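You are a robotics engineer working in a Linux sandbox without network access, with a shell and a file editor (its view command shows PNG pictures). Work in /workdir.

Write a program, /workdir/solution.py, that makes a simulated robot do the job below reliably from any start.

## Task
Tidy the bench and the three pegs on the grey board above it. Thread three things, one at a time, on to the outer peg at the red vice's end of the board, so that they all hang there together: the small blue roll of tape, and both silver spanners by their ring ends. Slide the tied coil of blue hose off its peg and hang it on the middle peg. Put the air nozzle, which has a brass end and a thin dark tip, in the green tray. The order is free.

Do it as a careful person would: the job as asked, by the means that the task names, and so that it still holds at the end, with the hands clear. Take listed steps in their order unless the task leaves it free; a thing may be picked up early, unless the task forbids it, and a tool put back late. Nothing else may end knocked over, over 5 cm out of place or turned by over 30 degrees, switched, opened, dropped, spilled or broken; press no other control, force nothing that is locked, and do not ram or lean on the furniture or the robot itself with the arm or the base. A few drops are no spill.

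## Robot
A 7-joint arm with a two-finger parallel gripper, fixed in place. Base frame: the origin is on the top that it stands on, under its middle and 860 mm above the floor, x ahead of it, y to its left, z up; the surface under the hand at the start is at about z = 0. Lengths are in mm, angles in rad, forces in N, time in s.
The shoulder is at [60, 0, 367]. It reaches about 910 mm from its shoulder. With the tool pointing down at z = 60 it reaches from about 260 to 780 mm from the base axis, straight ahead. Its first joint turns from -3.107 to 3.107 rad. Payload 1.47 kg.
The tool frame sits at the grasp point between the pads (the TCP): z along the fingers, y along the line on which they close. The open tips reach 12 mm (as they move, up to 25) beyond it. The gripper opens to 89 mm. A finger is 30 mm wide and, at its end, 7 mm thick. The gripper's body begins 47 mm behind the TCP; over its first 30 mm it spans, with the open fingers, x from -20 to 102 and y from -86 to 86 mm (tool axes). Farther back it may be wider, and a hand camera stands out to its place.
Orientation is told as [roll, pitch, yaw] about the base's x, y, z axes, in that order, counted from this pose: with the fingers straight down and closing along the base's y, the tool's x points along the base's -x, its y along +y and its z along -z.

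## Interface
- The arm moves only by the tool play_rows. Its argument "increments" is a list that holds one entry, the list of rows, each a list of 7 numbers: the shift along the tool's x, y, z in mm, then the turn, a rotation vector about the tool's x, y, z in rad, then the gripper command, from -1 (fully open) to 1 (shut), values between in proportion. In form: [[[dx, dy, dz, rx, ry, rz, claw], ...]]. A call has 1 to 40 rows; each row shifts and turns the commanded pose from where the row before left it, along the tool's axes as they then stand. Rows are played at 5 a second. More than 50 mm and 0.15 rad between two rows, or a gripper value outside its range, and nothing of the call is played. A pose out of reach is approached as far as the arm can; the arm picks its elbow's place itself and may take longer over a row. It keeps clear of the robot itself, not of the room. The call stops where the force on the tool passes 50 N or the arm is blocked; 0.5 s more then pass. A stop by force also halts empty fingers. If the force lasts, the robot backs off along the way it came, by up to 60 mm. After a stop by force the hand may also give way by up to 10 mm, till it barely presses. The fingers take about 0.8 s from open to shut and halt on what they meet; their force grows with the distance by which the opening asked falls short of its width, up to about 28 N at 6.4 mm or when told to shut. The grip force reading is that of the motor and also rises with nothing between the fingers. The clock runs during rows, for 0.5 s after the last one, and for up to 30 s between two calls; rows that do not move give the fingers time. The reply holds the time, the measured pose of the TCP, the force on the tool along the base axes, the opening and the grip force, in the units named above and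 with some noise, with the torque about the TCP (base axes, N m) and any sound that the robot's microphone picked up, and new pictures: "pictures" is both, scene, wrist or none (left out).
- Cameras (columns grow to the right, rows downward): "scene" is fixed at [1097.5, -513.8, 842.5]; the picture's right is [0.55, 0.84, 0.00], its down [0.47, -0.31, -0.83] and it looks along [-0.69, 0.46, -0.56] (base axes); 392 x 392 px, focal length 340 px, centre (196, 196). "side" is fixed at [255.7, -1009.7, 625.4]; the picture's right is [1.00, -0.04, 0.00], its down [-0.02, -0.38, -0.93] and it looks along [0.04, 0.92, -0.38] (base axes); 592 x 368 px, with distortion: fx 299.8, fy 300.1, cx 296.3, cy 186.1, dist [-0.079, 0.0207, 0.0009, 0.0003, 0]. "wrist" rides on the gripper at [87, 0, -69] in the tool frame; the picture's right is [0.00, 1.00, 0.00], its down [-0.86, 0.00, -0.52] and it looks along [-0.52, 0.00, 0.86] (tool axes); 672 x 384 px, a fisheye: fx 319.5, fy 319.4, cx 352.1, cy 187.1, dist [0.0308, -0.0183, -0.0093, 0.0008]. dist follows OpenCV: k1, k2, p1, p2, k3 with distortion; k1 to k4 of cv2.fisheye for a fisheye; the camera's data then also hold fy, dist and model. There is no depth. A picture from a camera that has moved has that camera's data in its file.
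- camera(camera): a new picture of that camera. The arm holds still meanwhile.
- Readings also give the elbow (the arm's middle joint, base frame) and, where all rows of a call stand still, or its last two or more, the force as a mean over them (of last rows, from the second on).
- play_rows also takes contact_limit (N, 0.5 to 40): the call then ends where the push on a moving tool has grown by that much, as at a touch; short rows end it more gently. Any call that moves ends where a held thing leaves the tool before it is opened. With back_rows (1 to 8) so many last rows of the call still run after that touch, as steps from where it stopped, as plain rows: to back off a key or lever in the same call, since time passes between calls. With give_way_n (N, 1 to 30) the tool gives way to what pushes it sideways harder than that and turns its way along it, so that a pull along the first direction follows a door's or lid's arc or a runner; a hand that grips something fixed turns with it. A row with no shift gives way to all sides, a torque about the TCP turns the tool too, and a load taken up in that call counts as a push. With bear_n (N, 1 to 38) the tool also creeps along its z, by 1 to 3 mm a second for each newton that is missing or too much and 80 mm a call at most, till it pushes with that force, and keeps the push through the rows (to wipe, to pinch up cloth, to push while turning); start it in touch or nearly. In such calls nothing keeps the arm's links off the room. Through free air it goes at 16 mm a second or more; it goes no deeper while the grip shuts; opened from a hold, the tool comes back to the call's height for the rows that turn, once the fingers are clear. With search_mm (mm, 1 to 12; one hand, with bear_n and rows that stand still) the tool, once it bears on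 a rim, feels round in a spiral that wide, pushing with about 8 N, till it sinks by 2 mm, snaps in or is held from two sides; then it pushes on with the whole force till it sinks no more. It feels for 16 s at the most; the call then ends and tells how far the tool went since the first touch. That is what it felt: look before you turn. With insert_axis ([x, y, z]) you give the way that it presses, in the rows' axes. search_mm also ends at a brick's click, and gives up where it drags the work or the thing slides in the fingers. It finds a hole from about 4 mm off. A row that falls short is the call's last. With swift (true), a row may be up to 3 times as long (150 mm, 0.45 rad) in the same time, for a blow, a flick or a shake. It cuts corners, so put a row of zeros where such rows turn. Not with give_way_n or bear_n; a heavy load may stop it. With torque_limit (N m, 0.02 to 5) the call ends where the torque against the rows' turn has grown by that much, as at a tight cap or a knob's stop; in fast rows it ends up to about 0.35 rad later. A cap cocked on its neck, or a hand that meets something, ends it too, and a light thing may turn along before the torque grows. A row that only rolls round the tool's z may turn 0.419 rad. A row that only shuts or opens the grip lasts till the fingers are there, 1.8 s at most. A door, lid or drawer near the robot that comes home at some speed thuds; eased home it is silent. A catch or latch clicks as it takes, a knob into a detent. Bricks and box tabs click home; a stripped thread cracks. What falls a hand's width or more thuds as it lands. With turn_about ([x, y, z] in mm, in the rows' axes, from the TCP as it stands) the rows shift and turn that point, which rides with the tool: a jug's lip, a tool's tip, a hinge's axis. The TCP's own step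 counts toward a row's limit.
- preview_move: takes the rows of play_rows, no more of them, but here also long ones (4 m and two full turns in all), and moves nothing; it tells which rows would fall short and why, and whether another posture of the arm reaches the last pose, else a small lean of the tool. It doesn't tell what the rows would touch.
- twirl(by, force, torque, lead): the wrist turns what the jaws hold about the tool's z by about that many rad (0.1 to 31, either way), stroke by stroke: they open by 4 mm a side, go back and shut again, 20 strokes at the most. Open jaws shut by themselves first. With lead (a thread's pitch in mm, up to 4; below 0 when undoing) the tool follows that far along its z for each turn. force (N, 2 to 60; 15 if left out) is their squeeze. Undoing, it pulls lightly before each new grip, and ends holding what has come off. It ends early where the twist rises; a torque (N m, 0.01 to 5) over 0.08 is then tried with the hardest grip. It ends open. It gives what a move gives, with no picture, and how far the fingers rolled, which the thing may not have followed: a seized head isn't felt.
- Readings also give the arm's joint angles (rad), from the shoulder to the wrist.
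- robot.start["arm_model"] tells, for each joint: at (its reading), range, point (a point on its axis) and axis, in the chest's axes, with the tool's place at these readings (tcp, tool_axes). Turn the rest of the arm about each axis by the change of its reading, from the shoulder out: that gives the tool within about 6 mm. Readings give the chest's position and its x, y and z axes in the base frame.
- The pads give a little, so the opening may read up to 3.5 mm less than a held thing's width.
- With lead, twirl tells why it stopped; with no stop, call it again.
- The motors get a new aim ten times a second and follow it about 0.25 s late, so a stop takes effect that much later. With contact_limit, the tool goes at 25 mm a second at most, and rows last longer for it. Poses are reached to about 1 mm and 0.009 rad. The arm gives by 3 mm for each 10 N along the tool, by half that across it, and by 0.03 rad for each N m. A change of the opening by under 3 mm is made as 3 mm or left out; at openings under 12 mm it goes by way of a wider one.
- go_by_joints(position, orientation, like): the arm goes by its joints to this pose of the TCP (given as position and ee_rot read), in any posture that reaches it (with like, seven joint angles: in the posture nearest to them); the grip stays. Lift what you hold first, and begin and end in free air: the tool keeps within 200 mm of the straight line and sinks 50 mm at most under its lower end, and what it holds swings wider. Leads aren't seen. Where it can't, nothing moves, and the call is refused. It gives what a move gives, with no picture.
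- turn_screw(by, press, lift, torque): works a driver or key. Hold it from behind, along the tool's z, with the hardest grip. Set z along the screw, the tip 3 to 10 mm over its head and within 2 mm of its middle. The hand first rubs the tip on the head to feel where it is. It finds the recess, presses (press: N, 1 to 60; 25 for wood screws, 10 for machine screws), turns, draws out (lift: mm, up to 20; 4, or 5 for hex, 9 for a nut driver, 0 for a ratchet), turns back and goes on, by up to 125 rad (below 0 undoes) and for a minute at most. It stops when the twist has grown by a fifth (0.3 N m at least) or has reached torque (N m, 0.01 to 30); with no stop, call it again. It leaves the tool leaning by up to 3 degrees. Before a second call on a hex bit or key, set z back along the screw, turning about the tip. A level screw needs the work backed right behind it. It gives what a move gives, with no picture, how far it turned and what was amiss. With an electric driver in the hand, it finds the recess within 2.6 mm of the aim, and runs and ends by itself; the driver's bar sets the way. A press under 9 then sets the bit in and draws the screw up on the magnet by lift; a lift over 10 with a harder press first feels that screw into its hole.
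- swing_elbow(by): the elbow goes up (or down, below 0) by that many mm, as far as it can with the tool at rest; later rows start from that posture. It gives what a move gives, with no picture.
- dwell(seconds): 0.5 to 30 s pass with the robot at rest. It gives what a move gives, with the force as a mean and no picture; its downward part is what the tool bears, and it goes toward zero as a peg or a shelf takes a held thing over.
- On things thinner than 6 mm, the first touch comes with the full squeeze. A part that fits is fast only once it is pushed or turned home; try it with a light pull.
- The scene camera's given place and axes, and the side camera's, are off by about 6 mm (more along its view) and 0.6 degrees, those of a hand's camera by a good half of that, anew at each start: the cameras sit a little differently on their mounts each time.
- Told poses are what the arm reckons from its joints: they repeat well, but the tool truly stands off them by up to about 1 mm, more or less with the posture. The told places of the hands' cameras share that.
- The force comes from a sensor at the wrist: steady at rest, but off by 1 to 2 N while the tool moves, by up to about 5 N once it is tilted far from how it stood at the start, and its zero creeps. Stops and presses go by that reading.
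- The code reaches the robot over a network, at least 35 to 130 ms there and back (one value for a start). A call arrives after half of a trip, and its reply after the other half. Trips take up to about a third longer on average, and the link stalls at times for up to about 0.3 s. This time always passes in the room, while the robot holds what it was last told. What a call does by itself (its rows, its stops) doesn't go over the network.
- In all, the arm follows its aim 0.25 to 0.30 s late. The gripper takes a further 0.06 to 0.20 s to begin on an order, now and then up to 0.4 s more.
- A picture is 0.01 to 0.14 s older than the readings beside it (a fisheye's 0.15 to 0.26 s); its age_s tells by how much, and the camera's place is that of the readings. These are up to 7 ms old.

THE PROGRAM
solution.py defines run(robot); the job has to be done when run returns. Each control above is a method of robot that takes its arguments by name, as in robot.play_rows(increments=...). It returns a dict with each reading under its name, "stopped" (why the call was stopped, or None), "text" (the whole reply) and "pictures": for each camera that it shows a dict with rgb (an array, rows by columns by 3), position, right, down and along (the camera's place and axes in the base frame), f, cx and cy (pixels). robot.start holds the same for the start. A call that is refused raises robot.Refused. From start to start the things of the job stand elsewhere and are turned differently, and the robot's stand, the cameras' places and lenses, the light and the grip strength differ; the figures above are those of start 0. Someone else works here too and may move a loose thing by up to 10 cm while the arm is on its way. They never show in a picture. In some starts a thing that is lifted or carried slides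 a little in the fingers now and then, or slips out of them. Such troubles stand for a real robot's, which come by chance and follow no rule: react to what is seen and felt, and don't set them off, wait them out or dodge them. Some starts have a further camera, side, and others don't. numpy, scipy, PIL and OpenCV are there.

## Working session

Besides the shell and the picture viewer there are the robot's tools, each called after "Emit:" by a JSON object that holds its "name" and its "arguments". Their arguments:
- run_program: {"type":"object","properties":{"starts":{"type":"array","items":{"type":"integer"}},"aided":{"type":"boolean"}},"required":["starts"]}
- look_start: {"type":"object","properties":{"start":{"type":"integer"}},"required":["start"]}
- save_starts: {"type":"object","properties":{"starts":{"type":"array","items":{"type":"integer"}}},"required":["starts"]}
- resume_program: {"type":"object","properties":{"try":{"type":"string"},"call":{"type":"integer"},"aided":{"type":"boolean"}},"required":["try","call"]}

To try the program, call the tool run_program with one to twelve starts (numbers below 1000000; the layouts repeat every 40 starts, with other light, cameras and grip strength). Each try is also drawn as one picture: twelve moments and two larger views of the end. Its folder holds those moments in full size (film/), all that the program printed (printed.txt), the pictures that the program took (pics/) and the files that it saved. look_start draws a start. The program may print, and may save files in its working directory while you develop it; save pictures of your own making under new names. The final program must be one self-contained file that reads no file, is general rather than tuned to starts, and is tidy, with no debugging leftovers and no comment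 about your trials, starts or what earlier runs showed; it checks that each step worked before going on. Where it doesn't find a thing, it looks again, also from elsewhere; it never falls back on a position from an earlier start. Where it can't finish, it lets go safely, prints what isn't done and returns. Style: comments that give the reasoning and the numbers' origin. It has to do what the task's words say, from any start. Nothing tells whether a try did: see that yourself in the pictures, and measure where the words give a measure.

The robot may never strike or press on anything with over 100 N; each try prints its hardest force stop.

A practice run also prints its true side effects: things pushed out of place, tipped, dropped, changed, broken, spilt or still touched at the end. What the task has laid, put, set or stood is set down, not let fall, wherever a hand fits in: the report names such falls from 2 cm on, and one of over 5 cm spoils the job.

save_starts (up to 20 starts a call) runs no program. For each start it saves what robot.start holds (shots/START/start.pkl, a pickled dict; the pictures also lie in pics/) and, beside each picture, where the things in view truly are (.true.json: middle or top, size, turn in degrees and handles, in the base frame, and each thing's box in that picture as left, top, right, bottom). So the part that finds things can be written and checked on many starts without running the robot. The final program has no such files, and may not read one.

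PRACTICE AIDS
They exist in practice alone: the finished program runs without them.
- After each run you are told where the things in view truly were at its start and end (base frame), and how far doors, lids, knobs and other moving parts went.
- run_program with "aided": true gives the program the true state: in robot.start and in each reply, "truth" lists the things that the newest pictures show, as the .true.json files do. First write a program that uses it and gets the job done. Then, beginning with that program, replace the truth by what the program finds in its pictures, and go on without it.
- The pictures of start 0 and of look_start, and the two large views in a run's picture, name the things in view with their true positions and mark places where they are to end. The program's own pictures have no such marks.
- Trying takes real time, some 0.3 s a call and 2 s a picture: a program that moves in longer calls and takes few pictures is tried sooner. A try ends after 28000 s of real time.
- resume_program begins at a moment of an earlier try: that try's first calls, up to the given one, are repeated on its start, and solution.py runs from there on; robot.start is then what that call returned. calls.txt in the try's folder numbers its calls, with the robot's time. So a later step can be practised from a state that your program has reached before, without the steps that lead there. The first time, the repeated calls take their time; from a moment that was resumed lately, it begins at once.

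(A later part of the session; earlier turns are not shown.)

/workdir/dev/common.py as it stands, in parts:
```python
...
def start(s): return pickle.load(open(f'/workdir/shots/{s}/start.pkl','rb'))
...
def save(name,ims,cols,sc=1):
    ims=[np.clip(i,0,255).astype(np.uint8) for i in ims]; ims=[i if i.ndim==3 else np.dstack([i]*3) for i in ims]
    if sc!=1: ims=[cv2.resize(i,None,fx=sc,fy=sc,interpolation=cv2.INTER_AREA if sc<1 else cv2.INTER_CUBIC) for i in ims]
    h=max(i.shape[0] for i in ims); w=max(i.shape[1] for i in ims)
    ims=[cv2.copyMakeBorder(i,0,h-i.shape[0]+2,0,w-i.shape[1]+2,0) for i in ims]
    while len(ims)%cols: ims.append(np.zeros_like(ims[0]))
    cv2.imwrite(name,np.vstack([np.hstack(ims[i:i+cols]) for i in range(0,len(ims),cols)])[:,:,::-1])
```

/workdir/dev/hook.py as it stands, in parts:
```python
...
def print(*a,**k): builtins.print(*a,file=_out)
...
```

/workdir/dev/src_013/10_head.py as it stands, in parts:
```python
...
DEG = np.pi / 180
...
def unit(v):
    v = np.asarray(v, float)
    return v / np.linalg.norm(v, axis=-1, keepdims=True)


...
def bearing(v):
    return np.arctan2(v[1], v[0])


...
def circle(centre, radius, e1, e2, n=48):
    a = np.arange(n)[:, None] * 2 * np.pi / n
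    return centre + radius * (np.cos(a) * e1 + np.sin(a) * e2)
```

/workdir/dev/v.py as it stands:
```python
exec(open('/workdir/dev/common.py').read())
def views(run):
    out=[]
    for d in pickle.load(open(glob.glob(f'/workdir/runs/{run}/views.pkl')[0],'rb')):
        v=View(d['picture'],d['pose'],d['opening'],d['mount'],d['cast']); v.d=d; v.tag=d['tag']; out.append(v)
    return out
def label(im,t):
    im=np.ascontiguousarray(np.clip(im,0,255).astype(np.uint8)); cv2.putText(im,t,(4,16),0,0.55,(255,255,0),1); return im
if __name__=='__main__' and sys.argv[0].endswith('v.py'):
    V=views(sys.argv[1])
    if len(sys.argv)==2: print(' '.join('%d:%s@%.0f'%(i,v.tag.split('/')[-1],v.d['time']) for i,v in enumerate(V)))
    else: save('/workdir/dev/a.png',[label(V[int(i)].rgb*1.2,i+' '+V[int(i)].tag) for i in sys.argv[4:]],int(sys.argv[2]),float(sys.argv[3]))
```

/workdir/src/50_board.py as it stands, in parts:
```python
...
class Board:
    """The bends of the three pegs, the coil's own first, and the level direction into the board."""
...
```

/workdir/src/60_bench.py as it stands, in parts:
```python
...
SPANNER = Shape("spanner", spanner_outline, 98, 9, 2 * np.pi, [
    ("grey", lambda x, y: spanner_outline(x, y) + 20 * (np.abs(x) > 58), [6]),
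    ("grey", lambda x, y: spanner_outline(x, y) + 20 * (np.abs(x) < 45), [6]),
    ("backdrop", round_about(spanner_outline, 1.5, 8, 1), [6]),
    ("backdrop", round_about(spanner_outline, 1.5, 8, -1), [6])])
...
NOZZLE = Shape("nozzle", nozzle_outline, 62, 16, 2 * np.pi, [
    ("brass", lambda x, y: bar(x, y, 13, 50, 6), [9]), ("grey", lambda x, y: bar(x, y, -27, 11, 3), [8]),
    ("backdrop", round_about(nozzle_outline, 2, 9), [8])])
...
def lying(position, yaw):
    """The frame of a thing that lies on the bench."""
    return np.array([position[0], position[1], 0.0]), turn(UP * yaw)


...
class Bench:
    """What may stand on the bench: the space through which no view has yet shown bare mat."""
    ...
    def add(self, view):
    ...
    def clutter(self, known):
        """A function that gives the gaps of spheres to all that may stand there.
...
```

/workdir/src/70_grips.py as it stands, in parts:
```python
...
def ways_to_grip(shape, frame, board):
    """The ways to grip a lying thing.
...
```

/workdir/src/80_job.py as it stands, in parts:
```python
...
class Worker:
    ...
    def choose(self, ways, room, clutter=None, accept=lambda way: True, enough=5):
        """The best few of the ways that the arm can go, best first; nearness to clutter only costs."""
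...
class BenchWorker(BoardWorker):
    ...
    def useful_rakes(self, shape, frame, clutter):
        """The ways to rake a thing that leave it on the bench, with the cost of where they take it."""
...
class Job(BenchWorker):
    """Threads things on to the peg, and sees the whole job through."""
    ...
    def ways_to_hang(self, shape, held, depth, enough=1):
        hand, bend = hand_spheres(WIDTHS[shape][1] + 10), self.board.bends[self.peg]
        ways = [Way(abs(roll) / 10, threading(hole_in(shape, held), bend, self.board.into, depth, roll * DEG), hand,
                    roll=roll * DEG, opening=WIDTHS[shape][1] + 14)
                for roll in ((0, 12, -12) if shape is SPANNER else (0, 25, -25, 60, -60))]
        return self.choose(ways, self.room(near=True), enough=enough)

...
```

```bash
cd /workdir; cat > dev/plan_test.py <<'E'
exec(open('/workdir/dev/v.py').read())
class R:
    class Refused(Exception): pass
def job(run,s,upto=None):
    r=R(); r.start=start(s); J=Job(r); V=views(run)[:upto]
    for v in V:
        if 'survey' in v.tag or 'recover' in v.tag: J.bench.add(v)
    b=[v.d['board'] for v in V if v.d['board']][-1]; J.board=Board(*b); J.peg=2
    return J,V
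def best(J,shape,frame,enough=3):
    J.seen[shape]=[(1,frame)]
    room=J.room(low=True); clutter=J.clutter(frame); verd={}
    def accept(way):
        key=way.fit and way.held[0].tobytes()+way.held[1].tobytes()
        if key not in verd: verd[key]=not way.fit or shape is NOZZLE or bool(J.ways_to_hang(shape,way.held,40))
        return verd[key]
    ways=[*ways_to_grip(shape,frame,J.board),*J.useful_rakes(shape,frame,clutter)]
    return J.choose(ways,room,clutter,accept,enough=enough)
def desc(w):
    z=w.path[-1][1][:,2]
    return '%s c%.1f cr%.1f lean%.0f n%d'%('RAKE' if w.held is None else 'fit' if w.fit else 'unfit',w.cost,w.crowded,np.degrees(np.arccos(-z[2])),len(w.path))
def chain(J,shape,frame):
    out=[]
    for _ in range(4):
        W=best(J,shape,frame)
        if not W: out.append('NONE'); break
        w=W[0]; out.append(desc(w))
        if w.held is not None: break
        d=unit(w.path[-1][0]-w.path[-2][0]); a=bearing(d)+np.pi/2; y=bearing(frame[1][:,0]); y+=(a-y+np.pi/2)%np.pi-np.pi/2
        frame=lying(frame[0]+75*d,y); out[-1]+=' ->%s'%frame[0][:2].round()
    return out
if __name__=='__main__' and sys.argv[0].endswith('plan_test.py'):
    J,V=job('013_start28',28,21)
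    for p,y in (((175,158),-99),((176,170),-111),((138,192),-118),((191,149),108),((181,77),95),((160,50),90),((150,0),45),((120,-140),0),((60,-150),10)):
        t=time.time(); print(p,y,chain(J,SPANNER,lying(p,y*DEG)),round(time.time()-t))
    J,V=job('013_start11',11,37)
    for p,y in (((535,-572),-86),((590,-420),90),((600,-420),0),((600,-420),180),((580,-300),45),((560,-480),-60)):
        t=time.time(); print(p,y,chain(J,SPANNER,lying(p,y*DEG)),round(time.time()-t))
E
python3 dev/plan_test.py
```

```text
(175, 158) -99 ['RAKE c4.8 cr0.0 lean45 n4 ->[249. 146.]', 'fit c0.8 cr3.7 lean15 n3'] 3
(176, 170) -111 ['unfit c6.0 cr4.7 lean15 n3'] 1
(138, 192) -118 ['RAKE c14.5 cr11.0 lean55 n4 ->[213. 188.]', 'fit c0.0 cr9.6 lean0 n3'] 3
(191, 149) 108 ['unfit c6.8 cr3.2 lean45 n3'] 1
(181, 77) 95 ['RAKE c11.0 cr0.6 lean45 n4 ->[246. 115.]', 'unfit c4.6 cr0.0 lean0 n3'] 3
(160, 50) 90 ['RAKE c9.3 cr7.0 lean45 n4 ->[235.  50.]', 'fit c0.8 cr2.1 lean15 n3'] 3
(150, 0) 45 ['NONE'] 1
(120, -140) 0 ['fit c1.8 cr0.0 lean15 n5'] 1
(60, -150) 10 ['NONE'] 1
(535, -572) -86 ['RAKE c16.4 cr7.9 lean45 n4 ->[ 465. -545.]', 'unfit c4.2 cr2.6 lean0 n3'] 4
(590, -420) 90 ['RAKE c5.9 cr0.0 lean55 n4 ->[ 515. -420.]', 'RAKE c6.1 cr0.0 lean30 n4 ->[ 447. -452.]', 'fit c0.8 cr1.2 lean15 n3'] 4
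(600, -420) 0 ['unfit c7.1 cr10.6 lean30 n3'] 1
(600, -420) 180 ['unfit c5.2 cr10.3 lean30 n3'] 1
(580, -300) 45 ['unfit c7.8 cr1.8 lean57 n3'] 1
(560, -480) -60 ['RAKE c6.2 cr0.0 lean55 n4 ->[ 485. -487.]', 'fit c2.2 cr0.0 lean30 n3'] 3
```

Emit:
{"name": "run_program", "arguments": {"starts": [68,79,57,47,53,56,51,74]}}

```text
start 68: the program ran to its end; ended at 626 s after 338 calls; force stops 0; side effects: none; picture: runs/014_start68/film.png
truly, at the start (base frame, mm): insulating tape middle [297.0, 19.0, 10.0], turned 126.0 degrees; right peg top [420.0, 580.0, 463.0], turned 0.0 degrees; spanner middle [173.0, 162.0, 4.0], turned 82.0 degrees; spanner middle [471.0, 96.0, 4.0], turned 6.0 degrees; tied hose coil middle [100.0, 582.0, 405.0], turned 0.0 degrees; middle peg top [260.0, 580.0, 463.0], turned 0.0 degrees; brass air nozzle middle [354.0, 468.0, 7.0], turned -3.0 degrees; green pass tray middle [536.0, -64.0, 15.0], turned -128.0 degrees
truly, at the end (base frame, mm): insulating tape middle [421.0, 572.0, 446.0], turned -179.0 degrees; right peg top [420.0, 580.0, 463.0], turned 0.0 degrees; spanner middle [421.0, 586.0, 380.0], turned -61.0 degrees; spanner middle [421.0, 601.0, 380.0], turned -58.0 degrees; tied hose coil middle [260.0, 587.0, 405.0], turned 0.0 degrees; middle peg top [260.0, 580.0, 463.0], turned 0.0 degrees; brass air nozzle middle [539.0, -71.0, 11.0], turned -88.0 degrees; green pass tray middle [536.0, -64.0, 15.0], turned -128.0 degrees; gauge plunger middle [290.0, 350.0, 125.0], slid to -0.0 (shut 0.0, open 40.0); vice jaw middle [710.0, 470.0, 70.0], slid to -0.0 (shut 0.0, open 80.0); vice screw bar middle [785.0, 470.0, 46.0], turned to -0.0 degrees (shut 0.0, open 200.0)
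truly, parts that move: gauge plunger slides from 0 (shut) to 40 (open) mm: -0 at the start, -0 to -0 on the way, -0 at the end; hand valve lever turns from -20 (shut) to 20 (open) degrees: -20 at the start, -20 to -20 on the way, -20 at the end; vice jaw slides from 0 (shut) to 80 (open) mm: -0 at the start, -0 to -0 on the way, -0 at the end; vice screw bar turns from 0 (shut) to 200 (open) degrees: -0 at the start, -0 to -0 on the way, -0 at the end; test cylinder rod slides from 0 (shut) to 60 (open) mm: 0 at the start, 0 to 0 on the way, 0 at the end; throttle knob turns from -90 (shut) to 90 (open) degrees: 90 at the start, 90 to 90 on the way, 90 at the end; red air valve lever turns from 90 (shut) to 0 (open) degrees: 0 at the start, 0 to 0 on the way, 0 at the end; blue release sleeve slides from 0 (shut) to 5 (open) mm: -0 at the start, -0 to -0 on the way, -0 at the end
 626.2  END views 53 cpu 71

start 79: the program ran to its end; ended at 650 s after 350 calls; force stops 0; side effects: none; picture: runs/014_start79/film.png
truly, at the start (base frame, mm): insulating tape middle [464.0, 105.0, 10.0], turned 108.0 degrees; right peg top [470.0, 580.0, 463.0], turned 0.0 degrees; spanner middle [194.0, 148.0, 4.0], turned -72.0 degrees; spanner middle [525.0, 190.0, 4.0], turned 0.0 degrees; tied hose coil middle [150.0, 582.0, 405.0], turned 0.0 degrees; middle peg top [310.0, 580.0, 463.0], turned 0.0 degrees; brass air nozzle middle [367.0, 488.0, 7.0], turned 142.0 degrees; green pass tray middle [601.0, -11.0, 15.0], turned 131.0 degrees
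truly, at the end (base frame, mm): insulating tape middle [470.0, 572.0, 446.0], turned 180.0 degrees; right peg top [470.0, 580.0, 463.0], turned 0.0 degrees; spanner middle [471.0, 588.0, 380.0], turned -54.0 degrees; spanner middle [471.0, 602.0, 380.0], turned -47.0 degrees; tied hose coil middle [309.0, 589.0, 405.0], turned 0.0 degrees; middle peg top [310.0, 580.0, 463.0], turned 0.0 degrees; brass air nozzle middle [603.0, -15.0, 11.0], turned 88.0 degrees; green pass tray middle [601.0, -11.0, 15.0], turned 131.0 degrees; gauge plunger middle [340.0, 350.0, 125.0], slid to -0.0 (shut 0.0, open 40.0); throttle knob middle [110.0, 385.0, 41.0], turned to 90.0 degrees (shut -90.0, open 90.0)
truly, parts that move: gauge plunger slides from 0 (shut) to 40 (open) mm: -0 at the start, -0 to -0 on the way, -0 at the end; hand valve lever turns from -20 (shut) to 20 (open) degrees: -20 at the start, -20 to -20 on the way, -20 at the end; vice jaw slides from 0 (shut) to 80 (open) mm: -0 at the start, -0 to -0 on the way, -0 at the end; vice screw bar turns from 0 (shut) to 200 (open) degrees: -0 at the start, -0 to -0 on the way, -0 at the end; red air valve lever turns from 90 (shut) to 0 (open) degrees: 0 at the start, 0 to 0 on the way, 0 at the end; test cylinder rod slides from 0 (shut) to 60 (open) mm: 0 at the start, 0 to 0 on the way, 0 at the end; throttle knob turns from -90 (shut) to 90 (open) degrees: 90 at the start, 90 to 90 on the way, 90 at the end; blue release sleeve slides from 0 (shut) to 5 (open) mm: -0 at the start, -0 to -0 on the way, -0 at the end
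 649.9  END views 53 cpu 71

start 57: the program ran to its end; ended at 533 s after 287 calls; force stops 0; side effects: none; picture: runs/014_start57/film.png
truly, at the start (base frame, mm): insulating tape middle [6.0, -445.0, 10.0], turned 126.0 degrees; right peg top [580.0, -570.0, 463.0], turned -90.0 degrees; spanner middle [50.0, -305.0, 4.0], turned 121.0 degrees; spanner middle [184.0, -494.0, 4.0], turned 92.0 degrees; tied hose coil middle [582.0, -250.0, 405.0], turned -90.0 degrees; middle peg top [580.0, -410.0, 463.0], turned -90.0 degrees; brass air nozzle middle [302.0, -793.0, 7.0], turned 69.0 degrees; green pass tray middle [8.0, -666.0, 15.0], turned 120.0 degrees
truly, at the end (base frame, mm): insulating tape middle [573.0, -570.0, 446.0], turned 91.0 degrees; right peg top [580.0, -570.0, 463.0], turned -90.0 degrees; spanner middle [589.0, -572.0, 380.0], turned -130.0 degrees; spanner middle [602.0, -571.0, 380.0], turned -138.0 degrees; tied hose coil middle [592.0, -411.0, 405.0], turned -90.0 degrees; middle peg top [580.0, -410.0, 463.0], turned -90.0 degrees; brass air nozzle middle [11.0, -665.0, 11.0], turned 76.0 degrees; green pass tray middle [8.0, -667.0, 15.0], turned 120.0 degrees; gauge plunger middle [350.0, -440.0, 125.0], slid to -0.0 (shut 0.0, open 40.0); throttle knob middle [385.0, -210.0, 41.0], turned to 90.0 degrees (shut -90.0, open 90.0); test cylinder rod middle [460.0, -194.0, 40.0], slid to 0.0 (shut 0.0, open 60.0)
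truly, parts that move: gauge plunger slides from 0 (shut) to 40 (open) mm: -0 at the start, -0 to -0 on the way, -0 at the end; hand valve lever turns from -20 (shut) to 20 (open) degrees: -20 at the start, -20 to -20 on the way, -20 at the end; vice jaw slides from 0 (shut) to 80 (open) mm: -0 at the start, -0 to -0 on the way, -0 at the end; test cylinder rod slides from 0 (shut) to 60 (open) mm: 0 at the start, 0 to 0 on the way, 0 at the end; throttle knob turns from -90 (shut) to 90 (open) degrees: 90 at the start, 90 to 90 on the way, 90 at the end; red air valve lever turns from 90 (shut) to 0 (open) degrees: 0 at the start, 0 to 0 on the way, 0 at the end; blue release sleeve slides from 0 (shut) to 5 (open) mm: -0 at the start, -0 to -0 on the way, -0 at the end; vice screw bar turns from 0 (shut) to 200 (open) degrees: -0 at the start, -0 to -0 on the way, -0 at the end
 533.4  END views 48 cpu 64

start 47: the program ran to its end; ended at 570 s after 315 calls; force stops 0; side effects: none; picture: runs/014_start47/film.png
truly, at the start (base frame, mm): insulating tape middle [166.0, -265.0, 10.0], turned -134.0 degrees; right peg top [742.0, 78.0, 463.0], turned -45.0 degrees; spanner middle [139.0, -198.0, 4.0], turned -134.0 degrees; spanner middle [375.0, -308.0, 4.0], turned 14.0 degrees; tied hose coil middle [518.0, 306.0, 405.0], turned -45.0 degrees; middle peg top [629.0, 191.0, 463.0], turned -45.0 degrees; brass air nozzle middle [607.0, -78.0, 7.0], turned -172.0 degrees; green pass tray middle [419.0, -452.0, 15.0], turned 46.0 degrees
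truly, at the end (base frame, mm): insulating tape middle [737.0, 73.0, 446.0], turned 135.0 degrees; right peg top [742.0, 78.0, 463.0], turned -45.0 degrees; spanner middle [748.0, 83.0, 380.0], turned -99.0 degrees; spanner middle [758.0, 93.0, 380.0], turned -93.0 degrees; tied hose coil middle [640.0, 200.0, 405.0], turned -45.0 degrees; middle peg top [629.0, 191.0, 463.0], turned -45.0 degrees; brass air nozzle middle [421.0, -451.0, 11.0], turned -176.0 degrees; green pass tray middle [419.0, -453.0, 15.0], turned 46.0 degrees; gauge plunger middle [488.0, 7.0, 125.0], slid to -0.0 (shut 0.0, open 40.0); throttle knob middle [350.0, 195.0, 41.0], turned to 90.0 degrees (shut -90.0, open 90.0)
truly, parts that move: gauge plunger slides from 0 (shut) to 40 (open) mm: -0 at the start, -0 to -0 on the way, -0 at the end; hand valve lever turns from -20 (shut) to 20 (open) degrees: -20 at the start, -20 to -20 on the way, -20 at the end; test cylinder rod slides from 0 (shut) to 60 (open) mm: 0 at the start, 0 to 0 on the way, 0 at the end; throttle knob turns from -90 (shut) to 90 (open) degrees: 90 at the start, 90 to 90 on the way, 90 at the end; vice jaw slides from 0 (shut) to 80 (open) mm: -0 at the start, -0 to -0 on the way, -0 at the end; red air valve lever turns from 90 (shut) to 0 (open) degrees: 0 at the start, 0 to 0 on the way, 0 at the end; vice screw bar turns from 0 (shut) to 200 (open) degrees: -0 at the start, -0 to -0 on the way, -0 at the end
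 256.3   ! take(spanner ) Failed('the fingers stand 0 mm apart, so they have not got the spanner')
 569.7  END views 49 cpu 56

start 53: the program ran to its end; ended at 557 s after 298 calls; force stops 0; side effects: none; picture: runs/014_start53/film.png
truly, at the start (base frame, mm): insulating tape middle [214.0, -194.0, 10.0], turned 106.0 degrees; right peg top [742.0, 78.0, 463.0], turned -45.0 degrees; spanner middle [207.0, 1.0, 4.0], turned -137.0 degrees; spanner middle [449.0, -189.0, 4.0], turned 109.0 degrees; tied hose coil middle [518.0, 306.0, 405.0], turned -45.0 degrees; middle peg top [629.0, 191.0, 463.0], turned -45.0 degrees; brass air nozzle middle [700.0, -246.0, 7.0], turned 9.0 degrees; green pass tray middle [300.0, -281.0, 15.0], turned -157.0 degrees
truly, at the end (base frame, mm): insulating tape middle [737.0, 73.0, 446.0], turned 131.0 degrees; right peg top [742.0, 78.0, 463.0], turned -45.0 degrees; spanner middle [748.0, 82.0, 380.0], turned -98.0 degrees; spanner middle [759.0, 93.0, 380.0], turned -60.0 degrees; tied hose coil middle [638.0, 202.0, 405.0], turned -45.0 degrees; middle peg top [629.0, 191.0, 463.0], turned -45.0 degrees; brass air nozzle middle [306.0, -283.0, 11.0], turned -20.0 degrees; green pass tray middle [300.0, -281.0, 15.0], turned -157.0 degrees; gauge plunger middle [488.0, 7.0, 125.0], slid to -0.0 (shut 0.0, open 40.0); throttle knob middle [350.0, 195.0, 41.0], turned to 90.0 degrees (shut -90.0, open 90.0)
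truly, parts that move: gauge plunger slides from 0 (shut) to 40 (open) mm: -0 at the start, -0 to -0 on the way, -0 at the end; hand valve lever turns from -20 (shut) to 20 (open) degrees: -20 at the start, -20 to -20 on the way, -20 at the end; throttle knob turns from -90 (shut) to 90 (open) degrees: 90 at the start, 90 to 90 on the way, 90 at the end; vice jaw slides from 0 (shut) to 80 (open) mm: -0 at the start, -0 to -0 on the way, -0 at the end; red air valve lever turns from 90 (shut) to 0 (open) degrees: 0 at the start, 0 to 0 on the way, 0 at the end; test cylinder rod slides from 0 (shut) to 60 (open) mm: 0 at the start, 0 to 0 on the way, 0 at the end; vice screw bar turns from 0 (shut) to 200 (open) degrees: -0 at the start, -0 to -0 on the way, -0 at the end
 556.5  END views 49 cpu 66

start 56: the program ran to its end; ended at 719 s after 403 calls; force stops 0; side effects: none; picture: runs/014_start56/film.png
truly, at the start (base frame, mm): insulating tape middle [394.0, 77.0, 10.0], turned 147.0 degrees; right peg top [470.0, 580.0, 463.0], turned 0.0 degrees; spanner middle [189.0, 127.0, 4.0], turned -172.0 degrees; spanner middle [511.0, 168.0, 4.0], turned -167.0 degrees; tied hose coil middle [150.0, 582.0, 405.0], turned 0.0 degrees; middle peg top [310.0, 580.0, 463.0], turned 0.0 degrees; brass air nozzle middle [364.0, 510.0, 7.0], turned 156.0 degrees; green pass tray middle [518.0, 12.0, 15.0], turned 176.0 degrees
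truly, at the end (base frame, mm): insulating tape middle [470.0, 572.0, 446.0], turned -179.0 degrees; right peg top [470.0, 580.0, 463.0], turned 0.0 degrees; spanner middle [471.0, 588.0, 380.0], turned -63.0 degrees; spanner middle [471.0, 601.0, 380.0], turned -57.0 degrees; tied hose coil middle [311.0, 591.0, 405.0], turned 0.0 degrees; middle peg top [310.0, 580.0, 463.0], turned 0.0 degrees; brass air nozzle middle [516.0, 11.0, 11.0], turned 132.0 degrees; green pass tray middle [518.0, 12.0, 15.0], turned 176.0 degrees; gauge plunger middle [340.0, 350.0, 125.0], slid to -0.0 (shut 0.0, open 40.0); throttle knob middle [110.0, 385.0, 41.0], turned to 90.0 degrees (shut -90.0, open 90.0)
truly, parts that move: gauge plunger slides from 0 (shut) to 40 (open) mm: -0 at the start, -0 to -0 on the way, -0 at the end; hand valve lever turns from -20 (shut) to 20 (open) degrees: -20 at the start, -20 to -20 on the way, -20 at the end; vice jaw slides from 0 (shut) to 80 (open) mm: -0 at the start, -0 to -0 on the way, -0 at the end; vice screw bar turns from 0 (shut) to 200 (open) degrees: -0 at the start, -0 to -0 on the way, -0 at the end; red air valve lever turns from 90 (shut) to 0 (open) degrees: 0 at the start, 0 to 0 on the way, 0 at the end; test cylinder rod slides from 0 (shut) to 60 (open) mm: 0 at the start, 0 to 0 on the way, 0 at the end; throttle knob turns from -90 (shut) to 90 (open) degrees: 90 at the start, 90 to 90 on the way, 90 at the end; blue release sleeve slides from 0 (shut) to 5 (open) mm: -0 at the start, -0 to -0 on the way, -0 at the end
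 231.6  ! tidy_nozzle() Failed('the held thing left the tool; the commanded pose is now the measured one')
 719.0  END views 58 cpu 84

start 51: the program ran to its end; ended at 610 s after 333 calls; force stops 0; side effects: none; picture: runs/014_start51/film.png
truly, at the start (base frame, mm): insulating tape middle [37.0, -239.0, 10.0], turned 69.0 degrees; right peg top [580.0, -420.0, 463.0], turned -90.0 degrees; spanner middle [134.0, -171.0, 4.0], turned -76.0 degrees; spanner middle [68.0, -514.0, 4.0], turned -15.0 degrees; tied hose coil middle [582.0, -100.0, 405.0], turned -90.0 degrees; middle peg top [580.0, -260.0, 463.0], turned -90.0 degrees; brass air nozzle middle [283.0, -426.0, 7.0], turned -169.0 degrees; green pass tray middle [28.0, -635.0, 15.0], turned 19.0 degrees
truly, at the end (base frame, mm): insulating tape middle [573.0, -420.0, 446.0], turned 89.0 degrees; right peg top [580.0, -420.0, 463.0], turned -90.0 degrees; spanner middle [586.0, -421.0, 380.0], turned -144.0 degrees; spanner middle [602.0, -421.0, 380.0], turned -140.0 degrees; tied hose coil middle [588.0, -261.0, 405.0], turned -90.0 degrees; middle peg top [580.0, -260.0, 463.0], turned -90.0 degrees; brass air nozzle middle [29.0, -638.0, 11.0], turned 63.0 degrees; green pass tray middle [28.0, -635.0, 15.0], turned 19.0 degrees; gauge plunger middle [350.0, -290.0, 125.0], slid to -0.0 (shut 0.0, open 40.0); vice jaw middle [470.0, -711.0, 70.0], slid to -0.0 (shut 0.0, open 80.0); vice screw bar middle [470.0, -785.0, 46.0], turned to -0.0 degrees (shut 0.0, open 200.0)
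truly, parts that move: red air valve lever turns from 90 (shut) to 0 (open) degrees: 0 at the start, 0 to 0 on the way, 0 at the end; hand valve lever turns from -20 (shut) to 20 (open) degrees: -20 at the start, -20 to -20 on the way, -20 at the end; gauge plunger slides from 0 (shut) to 40 (open) mm: -0 at the start, -0 to -0 on the way, -0 at the end; vice jaw slides from 0 (shut) to 80 (open) mm: -0 at the start, -0 to -0 on the way, -0 at the end; throttle knob turns from -90 (shut) to 90 (open) degrees: 90 at the start, 90 to 90 on the way, 90 at the end; test cylinder rod slides from 0 (shut) to 60 (open) mm: 0 at the start, 0 to 0 on the way, 0 at the end; vice screw bar turns from 0 (shut) to 200 (open) degrees: -0 at the start, -0 to -0 on the way, -0 at the end; blue release sleeve slides from 0 (shut) to 5 (open) mm: -0 at the start, -0 to -0 on the way, -0 at the end
 294.8   ! take(spanner ) Failed('the fingers stand 0 mm apart, so they have not got the spanner')
 610.0  END views 48 cpu 59

start 74: the program ran to its end; ended at 1137 s after 585 calls; force stops 1, the hardest at 61 N; side effects: none; picture: runs/014_start74/film.png
truly, at the start (base frame, mm): insulating tape middle [327.0, -131.0, 10.0], turned -149.0 degrees; right peg top [672.0, 149.0, 463.0], turned -45.0 degrees; spanner middle [169.0, 77.0, 4.0], turned 158.0 degrees; spanner middle [428.0, -109.0, 4.0], turned -45.0 degrees; tied hose coil middle [447.0, 377.0, 405.0], turned -45.0 degrees; middle peg top [559.0, 262.0, 463.0], turned -45.0 degrees; brass air nozzle middle [542.0, 213.0, 7.0], turned 150.0 degrees; green pass tray middle [260.0, -372.0, 15.0], turned 87.0 degrees
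truly, at the end (base frame, mm): insulating tape middle [666.0, 143.0, 446.0], turned 135.0 degrees; right peg top [672.0, 149.0, 463.0], turned -45.0 degrees; spanner middle [679.0, 154.0, 380.0], turned -85.0 degrees; spanner middle [687.0, 164.0, 380.0], turned -135.0 degrees; tied hose coil middle [569.0, 271.0, 405.0], turned -45.0 degrees; middle peg top [559.0, 262.0, 463.0], turned -45.0 degrees; brass air nozzle middle [531.0, 98.0, 7.0], turned 59.0 degrees; green pass tray middle [260.0, -372.0, 15.0], turned 87.0 degrees; gauge plunger middle [417.0, 78.0, 125.0], slid to -0.0 (shut 0.0, open 40.0); vice jaw middle [799.0, -134.0, 70.0], slid to -0.0 (shut 0.0, open 80.0); vice screw bar middle [852.0, -187.0, 46.0], turned to -0.0 degrees (shut 0.0, open 200.0)
truly, parts that move: gauge plunger slides from 0 (shut) to 40 (open) mm: -0 at the start, -0 to -0 on the way, -0 at the end; hand valve lever turns from -20 (shut) to 20 (open) degrees: -20 at the start, -20 to -20 on the way, -20 at the end; vice jaw slides from 0 (shut) to 80 (open) mm: -0 at the start, -0 to -0 on the way, -0 at the end; throttle knob turns from -90 (shut) to 90 (open) degrees: 90 at the start, 90 to 90 on the way, 90 at the end; red air valve lever turns from 90 (shut) to 0 (open) degrees: 0 at the start, 0 to 0 on the way, 0 at the end; vice screw bar turns from 0 (shut) to 200 (open) degrees: -0 at the start, -0 to -0 on the way, -0 at the end; test cylinder rod slides from 0 (shut) to 60 (open) mm: 0 at the start, 0 to 0 on the way, 0 at the end; blue release sleeve slides from 0 (shut) to 5 (open) mm: -0 at the start, -0 to -0 on the way, -0 at the end
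he nozzle')
 907.9   ! take(nozzle ) Failed("stopped in row 18: the force on the tool changed by as much as was asked; the commanded pose now lies on the row's line, as far along as 
 946.6   ! take(nozzle ) Failed('the fingers came down on something beside the nozzle')
 998.9   ! take(nozzle ) Failed('the fingers came down on something beside the nozzle')
1041.1   ! take(nozzle ) Failed("stopped in row 18: the force on the tool changed by as much as was asked; the commanded pose now lies on the row's line, as far along as 
1110.8   ! take(nozzle ) Failed("stopped in row 19: the force on the tool changed by as much as was asked; the commanded pose now lies on the row's line, as far along as 
Not done: the nozzle in the tray (stopped in row 19: the force on the tool changed by as much as was asked; the commanded pose now lies on the row's line, as far along as
1137.4  END views 79 cpu 107
```

```bash
cd /workdir; awk '/> tidy_nozzle/{f=1} /> hang\(spanner 1/{if(f)exit} f' runs/014_start74/log.txt | cut -c1-210 | grep -v "round \[\|tidy_nozzle() F"; python3 dev/v.py 014_start74 | tr ' ' '\n' | sed -n 20,45p | tr '\n' ' '
```

```text
 208.4  > tidy_nozzle()
 208.4   > take(nozzle )
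 225.1    begin() = Way(6.2 cr1.6 end=[569.2 191.1  27.4] z=[-55.  63. -54.] x131 n=3) 
 226.7    spot nozzle [541.8 214.6   0. ]/-29 -> [541.3 210.5   0. ]/-29 0.94
 239.8    spot nozzle [541.3 210.5   0. ]/-29 -> [542.  210.6   0. ]/-29 0.98
 245.5     stop: stopped in row 9: the force on the tool changed by as much as was aske F [-0.7  0.1  0.8] at [570.5 187.3  25.5]
 245.5    settle([[569.3 186.9  27.4]/131] 2.20) = 0.34 
 253.8    grip nozzle True w 14.4 moved [-1.2 -1.1 -1.8] [-0.   0.   2.2]
 257.3    stop: stopped in row 15: the held thing left the tool; the commanded pose is F [-0.8  0.4 -0.1] at [549.   88.5 258.7]
 257.3   ! take(nozzle ) Failed('stopped in row 15: the held thing left the tool; the commanded pose is now the measured one')
 257.3  > recover()
 272.1  > tidy_nozzle()
 272.1   > take(nozzle )
 324.6    begin() = Way(1.1 cr3.6 end=[538.1 114.2  26.3] z=[   0.    0. -100.] x-122 n=3) 
 325.4    spot nozzle [529.2  99.8   0. ]/-122 -> [533.2  98.    0. ]/-121 0.98
 334.6    stop: stopped in row 18: the force on the tool changed by as much as was ask F [ 0.3 -0.5  1.1] at [522.3  90.7 161.1]
 334.6   ! take(nozzle ) Failed("stopped in row 18: the force on the tool changed by as much as was asked; the commanded pose now lies on the row's line, as far along as the tool got")
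 334.6  > recover()
 342.5  > tidy_nozzle()
 342.5   > take(nozzle )
 357.6    begin() = Way(1.8 cr3.1 end=[542.1 112.5  26.3] z=[   0.    0. -100.] x59 n=3) 
 358.4    spot nozzle [533.2  98.    0. ]/-121 -> [528.   97.6   0. ]/-122 0.97
 367.7    stop: stopped in row 18: the force on the tool changed by as much as was ask F [ 0.4 -0.4  0.3] at [519.   89.4 163.4]
 367.7   ! take(nozzle ) Failed("stopped in row 18: the force on the tool changed by as much as was asked; the commanded pose now lies on the row's line, as far along as the tool got")
 367.7  > recover()
 375.6  > tidy_nozzle()
 375.6   > take(nozzle )
 379.9    begin() = Way(1.4 cr7.7 end=[516.4  78.9  26.3] z=[   0.    0. -100.] x58 n=3) 
 392.0    stop: stopped in row 24: the force on the tool changed by as much as was ask F [-0.1 -1.3  0.1] at [511.9  75.7 105.8]
 392.0   ! take(nozzle ) Failed("stopped in row 24: the force on the tool changed by as much as was asked; the commanded pose now lies on the row's line, as far along as the tool got")
 392.0  > recover()
 402.2  > tidy_nozzle()
 402.2   > take(nozzle )
 417.6    begin() = Way(0.7 cr7.7 end=[516.4  78.9  26.3] z=[   0.    0. -100.] x-122 n=3) 
 418.4    spot nozzle [528.   97.6   0. ]/-122 -> [533.5  98.5   0. ]/-121 0.98
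 430.2    stop: stopped in row 24: the force on the tool changed by as much as was ask F [ 0.7 -2.4  0.1] at [517.7  74.4 106.9]
 430.2   ! take(nozzle ) Failed("stopped in row 24: the force on the tool changed by as much as was asked; the commanded pose now lies on the row's line, as far along as the tool got")
 430.2  > recover()
 440.6  > tidy_nozzle()
 440.6   > take(nozzle )
 446.5    begin() = Way(2.6 cr4.6 end=[541.1 111.1  30.4] z=[ 26.  43. -87.] x-121 n=3) 
 447.3    spot nozzle [533.5  98.5   0. ]/-121 -> [533.3  98.4   0. ]/-122 0.97
 459.7    stop: stopped in row 26: the force on the tool changed by as much as was ask F [0.1 0.2 0.2] at [517.5  76.5 103.9]
 459.7   ! take(nozzle ) Failed("stopped in row 26: the force on the tool changed by as much as was asked; the commanded pose now lies on the row's line, as far along as the tool got")
 459.7  > recover()
 470.4  > tidy_nozzle()
 470.4   > take(nozzle )
 486.7    begin() = Way(3.0 cr4.7 end=[541.1 111.   30.4] z=[ 26.  43. -87.] x58 n=3) 
 487.5    spot nozzle [533.3  98.4   0. ]/-122 -> [528.   96.9   0. ]/-122 0.95
 498.3    stop: stopped in row 22: the force on the tool changed by as much as was ask F [ 0.   0.5 -0.1] at [518.1  78.7 105.8]
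 498.3   ! take(nozzle ) Failed("stopped in row 22: the force on the tool changed by as much as was asked; the commanded pose now lies on the row's line, as far along as the tool got")
 498.3  > recover()
19:look_at_coil@117 20:move_coil@142 21:look_at_coil@155 22:look_at_coil@158 23:survey@169 24:survey@176 25:survey@184 26:survey@190 27:survey@201 28:survey@208 29:take@227 30:take@240 31:take@254 32:recover@272 33:take@280 34:take@293 35:take@300 36:take@325 37:take@358 38:take@381 39:take@418 40:take@447 41:take@488 42:take@517 43:take@530 44:take@543 
```

```bash
cd /workdir; for s in 47 51; do grep -B7 -A12 "stand 0 mm" runs/014_start$s/log.txt | cut -c1-190 | grep -v "round \["| head -22; echo; done; grep -h -A7 RAKE runs/014_start*/log.txt | cut -c1-200 | head -40
```

```text
 220.4   > choose_peg()
 220.4   > take(spanner )
 234.6    begin() = Way(0.0 cr0.0 end=[ 354.3 -316.7   26.2] z=[   0.    0. -100.] x-166 n=3) 
 235.3    spot spanner [ 373.7 -311.8    0. ]/-166 -> [ 370.6 -310.7    0. ]/-166 0.86
 247.9    spot spanner [ 370.6 -310.7    0. ]/-166 -> [ 372.9 -311.     0. ]/-166 0.88
 253.5     stop: stopped in row 4: the force on the tool changed by as much as was aske F [ 0.  -0.1  0.4] at [ 354.  -315.8   30.7]
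 253.5    settle([[ 353.5 -315.9   26.2]/-166] 1.50) = 5.97 
 256.3   ! take(spanner ) Failed('the fingers stand 0 mm apart, so they have not got the spanner')
 256.3  ! hang(spanner 1) Failed('the fingers stand 0 mm apart, so they have not got the spanner')
 256.3  > recover()
 270.4  > hang(spanner 1)
 270.4   > take(spanner )
 275.4    begin() = Way(1.9 cr0.0 end=[ 341.1 -319.    30.4] z=[-48. -12. -87.] x-166 n=3) 
 276.1    spot spanner [ 372.9 -311.     0. ]/-166 -> [ 297.4 -357.4    0. ]/-163 0.78
 282.0    begin() = Way(0.0 cr0.0 end=[ 278.3 -363.1   26.2] z=[   0.    0. -100.] x-163 n=3) 
 283.5    spot spanner [ 297.4 -357.4    0. ]/-163 -> [ 297.5 -357.2    0. ]/-164 0.89
 295.9    spot spanner [ 297.5 -357.2    0. ]/-164 -> [ 300.2 -357.1    0. ]/-164 0.88
 302.3     stop: stopped in row 8: the force on the tool changed by as much as was aske F [0.1 0.2 0.3] at [ 281.9 -363.4   24.8]
 302.3    settle([[ 281.  -362.7   26.2]/-164] 1.50) = 0.07 
 309.8    fit_ring() = [0.83 [-20.   -1.8  25.2]/0] 
 309.8    grip spanner True w 13.3 moved [ 0.  -1.8 -1. ] [0. 3. 0.]

 258.7   > choose_peg()
 258.7   > take(spanner )
 272.0    begin() = Way(0.0 cr0.0 end=[  49.5 -509.6   26.2] z=[   0.    0. -100.] x166 n=3) 
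 272.9    spot spanner [  68.9 -514.6    0. ]/166 -> [  66.1 -514.6    0. ]/165 0.88
 285.4    spot spanner [  66.1 -514.6    0. ]/165 -> [  67.9 -514.9    0. ]/165 0.86
 291.9     stop: stopped in row 8: the force on the tool changed by as much as was aske F [0.4 0.  0.2] at [  48.9 -510.5   24.9]
 291.9    settle([[  48.6 -509.7   26.2]/165] 1.50) = 0.17 
 294.8   ! take(spanner ) Failed('the fingers stand 0 mm apart, so they have not got the spanner')
 294.8  ! hang(spanner 1) Failed('the fingers stand 0 mm apart, so they have not got the spanner')
 294.8  > recover()
 309.2  > hang(spanner 1)
 309.2   > take(spanner )
 313.9    begin() = Way(1.9 cr0.0 end=[  36.2 -506.5   30.4] z=[-48.  13. -87.] x165 n=3) 
 314.7    spot spanner [  67.9 -514.9    0. ]/165 -> [  84.7 -461.6    0. ]/164 0.81
 319.8    begin() = Way(0.0 cr0.0 end=[  65.5 -456.1   26.2] z=[   0.    0. -100.] x164 n=3) 
 320.6    spot spanner [  84.7 -461.6    0. ]/164 -> [  84.7 -461.6    0. ]/164 0.87
 333.2    spot spanner [  84.7 -461.6    0. ]/164 -> [  86.5 -461.8    0. ]/164 0.87
 339.7     stop: stopped in row 8: the force on the tool changed by as much as was aske F [0.5 0.  0.3] at [  67.  -456.5   25. ]
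 339.7    settle([[  67.2 -456.3   26.2]/164] 1.50) = 0.27 
 346.8    fit_ring() = [0.75 [-19.    0.   26.2]/0] 
 346.8    grip spanner True w 13.3 moved [1. 0. 0.] [0. 0. 0.]

 393.6    begin() = Way(4.4 cr0.0 end=[241.3 150.1  27.3] z=[-49.   8. -87.] x-9 n=4 RAKE) 
 394.4    spot spanner [173.8 161.1   0. ]/-99 -> [174.8 160.5   0. ]/-99 0.86
 406.7    spot spanner [174.8 160.5   0. ]/-99 -> [176.5 159.9   0. ]/-99 0.73
 406.7    > rake(spanner Way(4.4 cr0.0 end=[244.1 149.2  27.3] z=[-49.   8. -87.] x-9 n=4 RAKE))
 413.2      stop: stopped in row 8: the force on the tool changed by as much as was aske F [-0.6  0.1  0.6] at [156.9 163.9  27.4]
 413.2     settle([[156.  163.2  27.3]/-9]) = 0.15 
 437.6     round [264.6 146.    0. ] {'spanner': ['0.92 [230.3  67.5   0. ]/-112'], 'tape': ['0.87 [297.7  19.6   0. ]/0'], 'nozzle': ['0.86 [539.1 -70.2   0. ]/92'], 'tray': ['0.86 [537.2 -64.5   0. 
 451.6    begin() = Way(1.6 cr0.0 end=[228.7  63.6  29.3] z=[-10. -24. -97.] x-112 n=3) 
 452.5    spot spanner [230.3  67.5   0. ]/-112 -> [229.7  65.2   0. ]/-112 0.90
 464.7    spot spanner [229.7  65.2   0. ]/-112 -> [229.5  65.7   0. ]/-112 0.85
 471.2     stop: stopped in row 8: the force on the tool changed by as much as was aske F [-0.9  0.2 -0.1] at [227.8  61.9  27.7]
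--
1056.9    begin() = Way(8.1 cr6.1 end=[575.3  56.   27.3] z=[-28.  42. -87.] x124 n=4 RAKE) 
1057.7    spot nozzle [527.8  97.1   0. ]/-121 -> [529.4  95.9   0. ]/-122 0.96
1070.2    spot nozzle [529.4  95.9   0. ]/-122 -> None 
1084.5    round [529.4  95.9   0. ] {'spanner': [], 'tape': [], 'nozzle': ['0.97 [528.6  99.1   0. ]/-122'], 'tray': ['0.88 [ 259.3 -370.9    0. ]/87']}
1100.5     SWING from [-0.33, -0.44, 0.52, 2.54, 0.36, 0.66, -0.26] to [0.46, 0.02, -0.27, 1.99, -0.06, 1.26, 2.68] got [0.14, 0.02, 0.05, 1.99, -0.07, 1.26, 2.69] [501.   69.9 329.3]
1100.5    begin() = Way(3.1 cr7.5 end=[515.   81.3  29.3] z=[ 20.  16. -97.] x-142 n=3) 
1101.3    spot nozzle [528.6  99.1   0. ]/-122 -> [533.2  97.1   0. ]/-122 0.96
1110.8    stop: stopped in row 19: the force on the tool changed by as much as was ask F [ 0.4 -1.7  1.4] at [505.9  68.3 160.3]
--
 278.8    begin() = Way(4.5 cr0.0 end=[256.  172.6  27.3] z=[-47. -16. -87.] x19 n=6 RAKE) 
 279.6    spot spanner [191.2 150.6   0. ]/109 -> [192.3 151.3   0. ]/109 0.90
 292.1    spot spanner [192.3 151.3   0. ]/109 -> [193.3 151.2   0. ]/109 0.74
 292.1    > rake(spanner Way(4.5 cr0.0 end=[257.8 174.   27.3] z=[-47. -17. -87.] x19 n=6 RAKE))
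 301.0      stop: stopped in row 8: the force on the tool changed by as much as was aske F [ 0.4 -0.7  0.9] at [173.  145.3  27.4]
 301.0     settle([[255.9 149.8  49.8]/19 [185.9 148.7  49.8]/19 [173.7 144.3  27.3]/19]) = 0.15 
 329.8     round [277.4 180.9   0. ] {'spanner': ['0.92 [521.5 191.7   0. ]/-180', '0.89 [268.7 178.1   0. ]/110'], 'tape': ['0.91 [462.5 106.5   0. ]/0'], 'nozzle': ['0.90 [601.7 -14.8   0. ]/-92'], 
 346.1    begin() = Way(0.0 cr0.0 end=[501.5 191.7  26.2] z=[   0.    0. -100.] x-180 n=3) 
 346.9    spot spanner [521.5 191.7   0. ]/-180 -> [523.9 187.    0. ]/-180 0.93
 359.4    spot spanner [523.9 187.    0. ]/-180 -> [524.5 187.7   0. ]/180 0.93
 366.1     stop: stopped in row 8: the force on the tool changed by as much as was aske F [ 0.5 -0.2  0.3] at [504.6 187.8  24.5]
```

```bash
cd /workdir; cat > dev/hull.py <<'E'
exec(open('/workdir/dev/plan_test.py').read())
def hullmap(B,centre,half=260,sc=2):
    g=B.clutter([]); st=np.arange(-half,half,2.0); P=np.stack(np.meshgrid(st,-st),-1)+centre
    H=np.zeros(P.shape[:2])
    for z in np.arange(3,260,15): H[g(np.dstack([P,np.full(H.shape,z)]),0)<0]=z+8
    im=cv2.applyColorMap(np.clip(H,0,255).astype(np.uint8),cv2.COLORMAP_JET)[:,:,::-1].copy(); im[H==0]=255
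    im=cv2.resize(im,None,fx=sc,fy=sc,interpolation=cv2.INTER_NEAREST)
    return im,lambda p:(int((p[0]-centre[0]+half)/2*sc),int((centre[1]-p[1]+half)/2*sc))
if sys.argv[0].endswith('hull.py'):
    V=views('014_start74'); ims=[]
    for upto in (29,36):
        B=Bench()
        for v in V[23:upto]:
            if v is not V[31]: B.add(v)
        im,px=hullmap(B,np.array([480,100]))
        cv2.line(im,px((531-26,98-42)),px((531+26,98+42)),(0,0,0),3); cv2.circle(im,px((417,78)),5,(255,0,255),-1); ims.append(im)
    ims+=[label(cv2.resize(V[i].rgb[:,90:600]*1.2,None,fx=1.02,fy=1.02),str(i)) for i in (33,34,35,36)]
    save('/workdir/dev/a.png',ims,3,0.9)
E
python3 dev/hull.py
```

```text
(no output)
```

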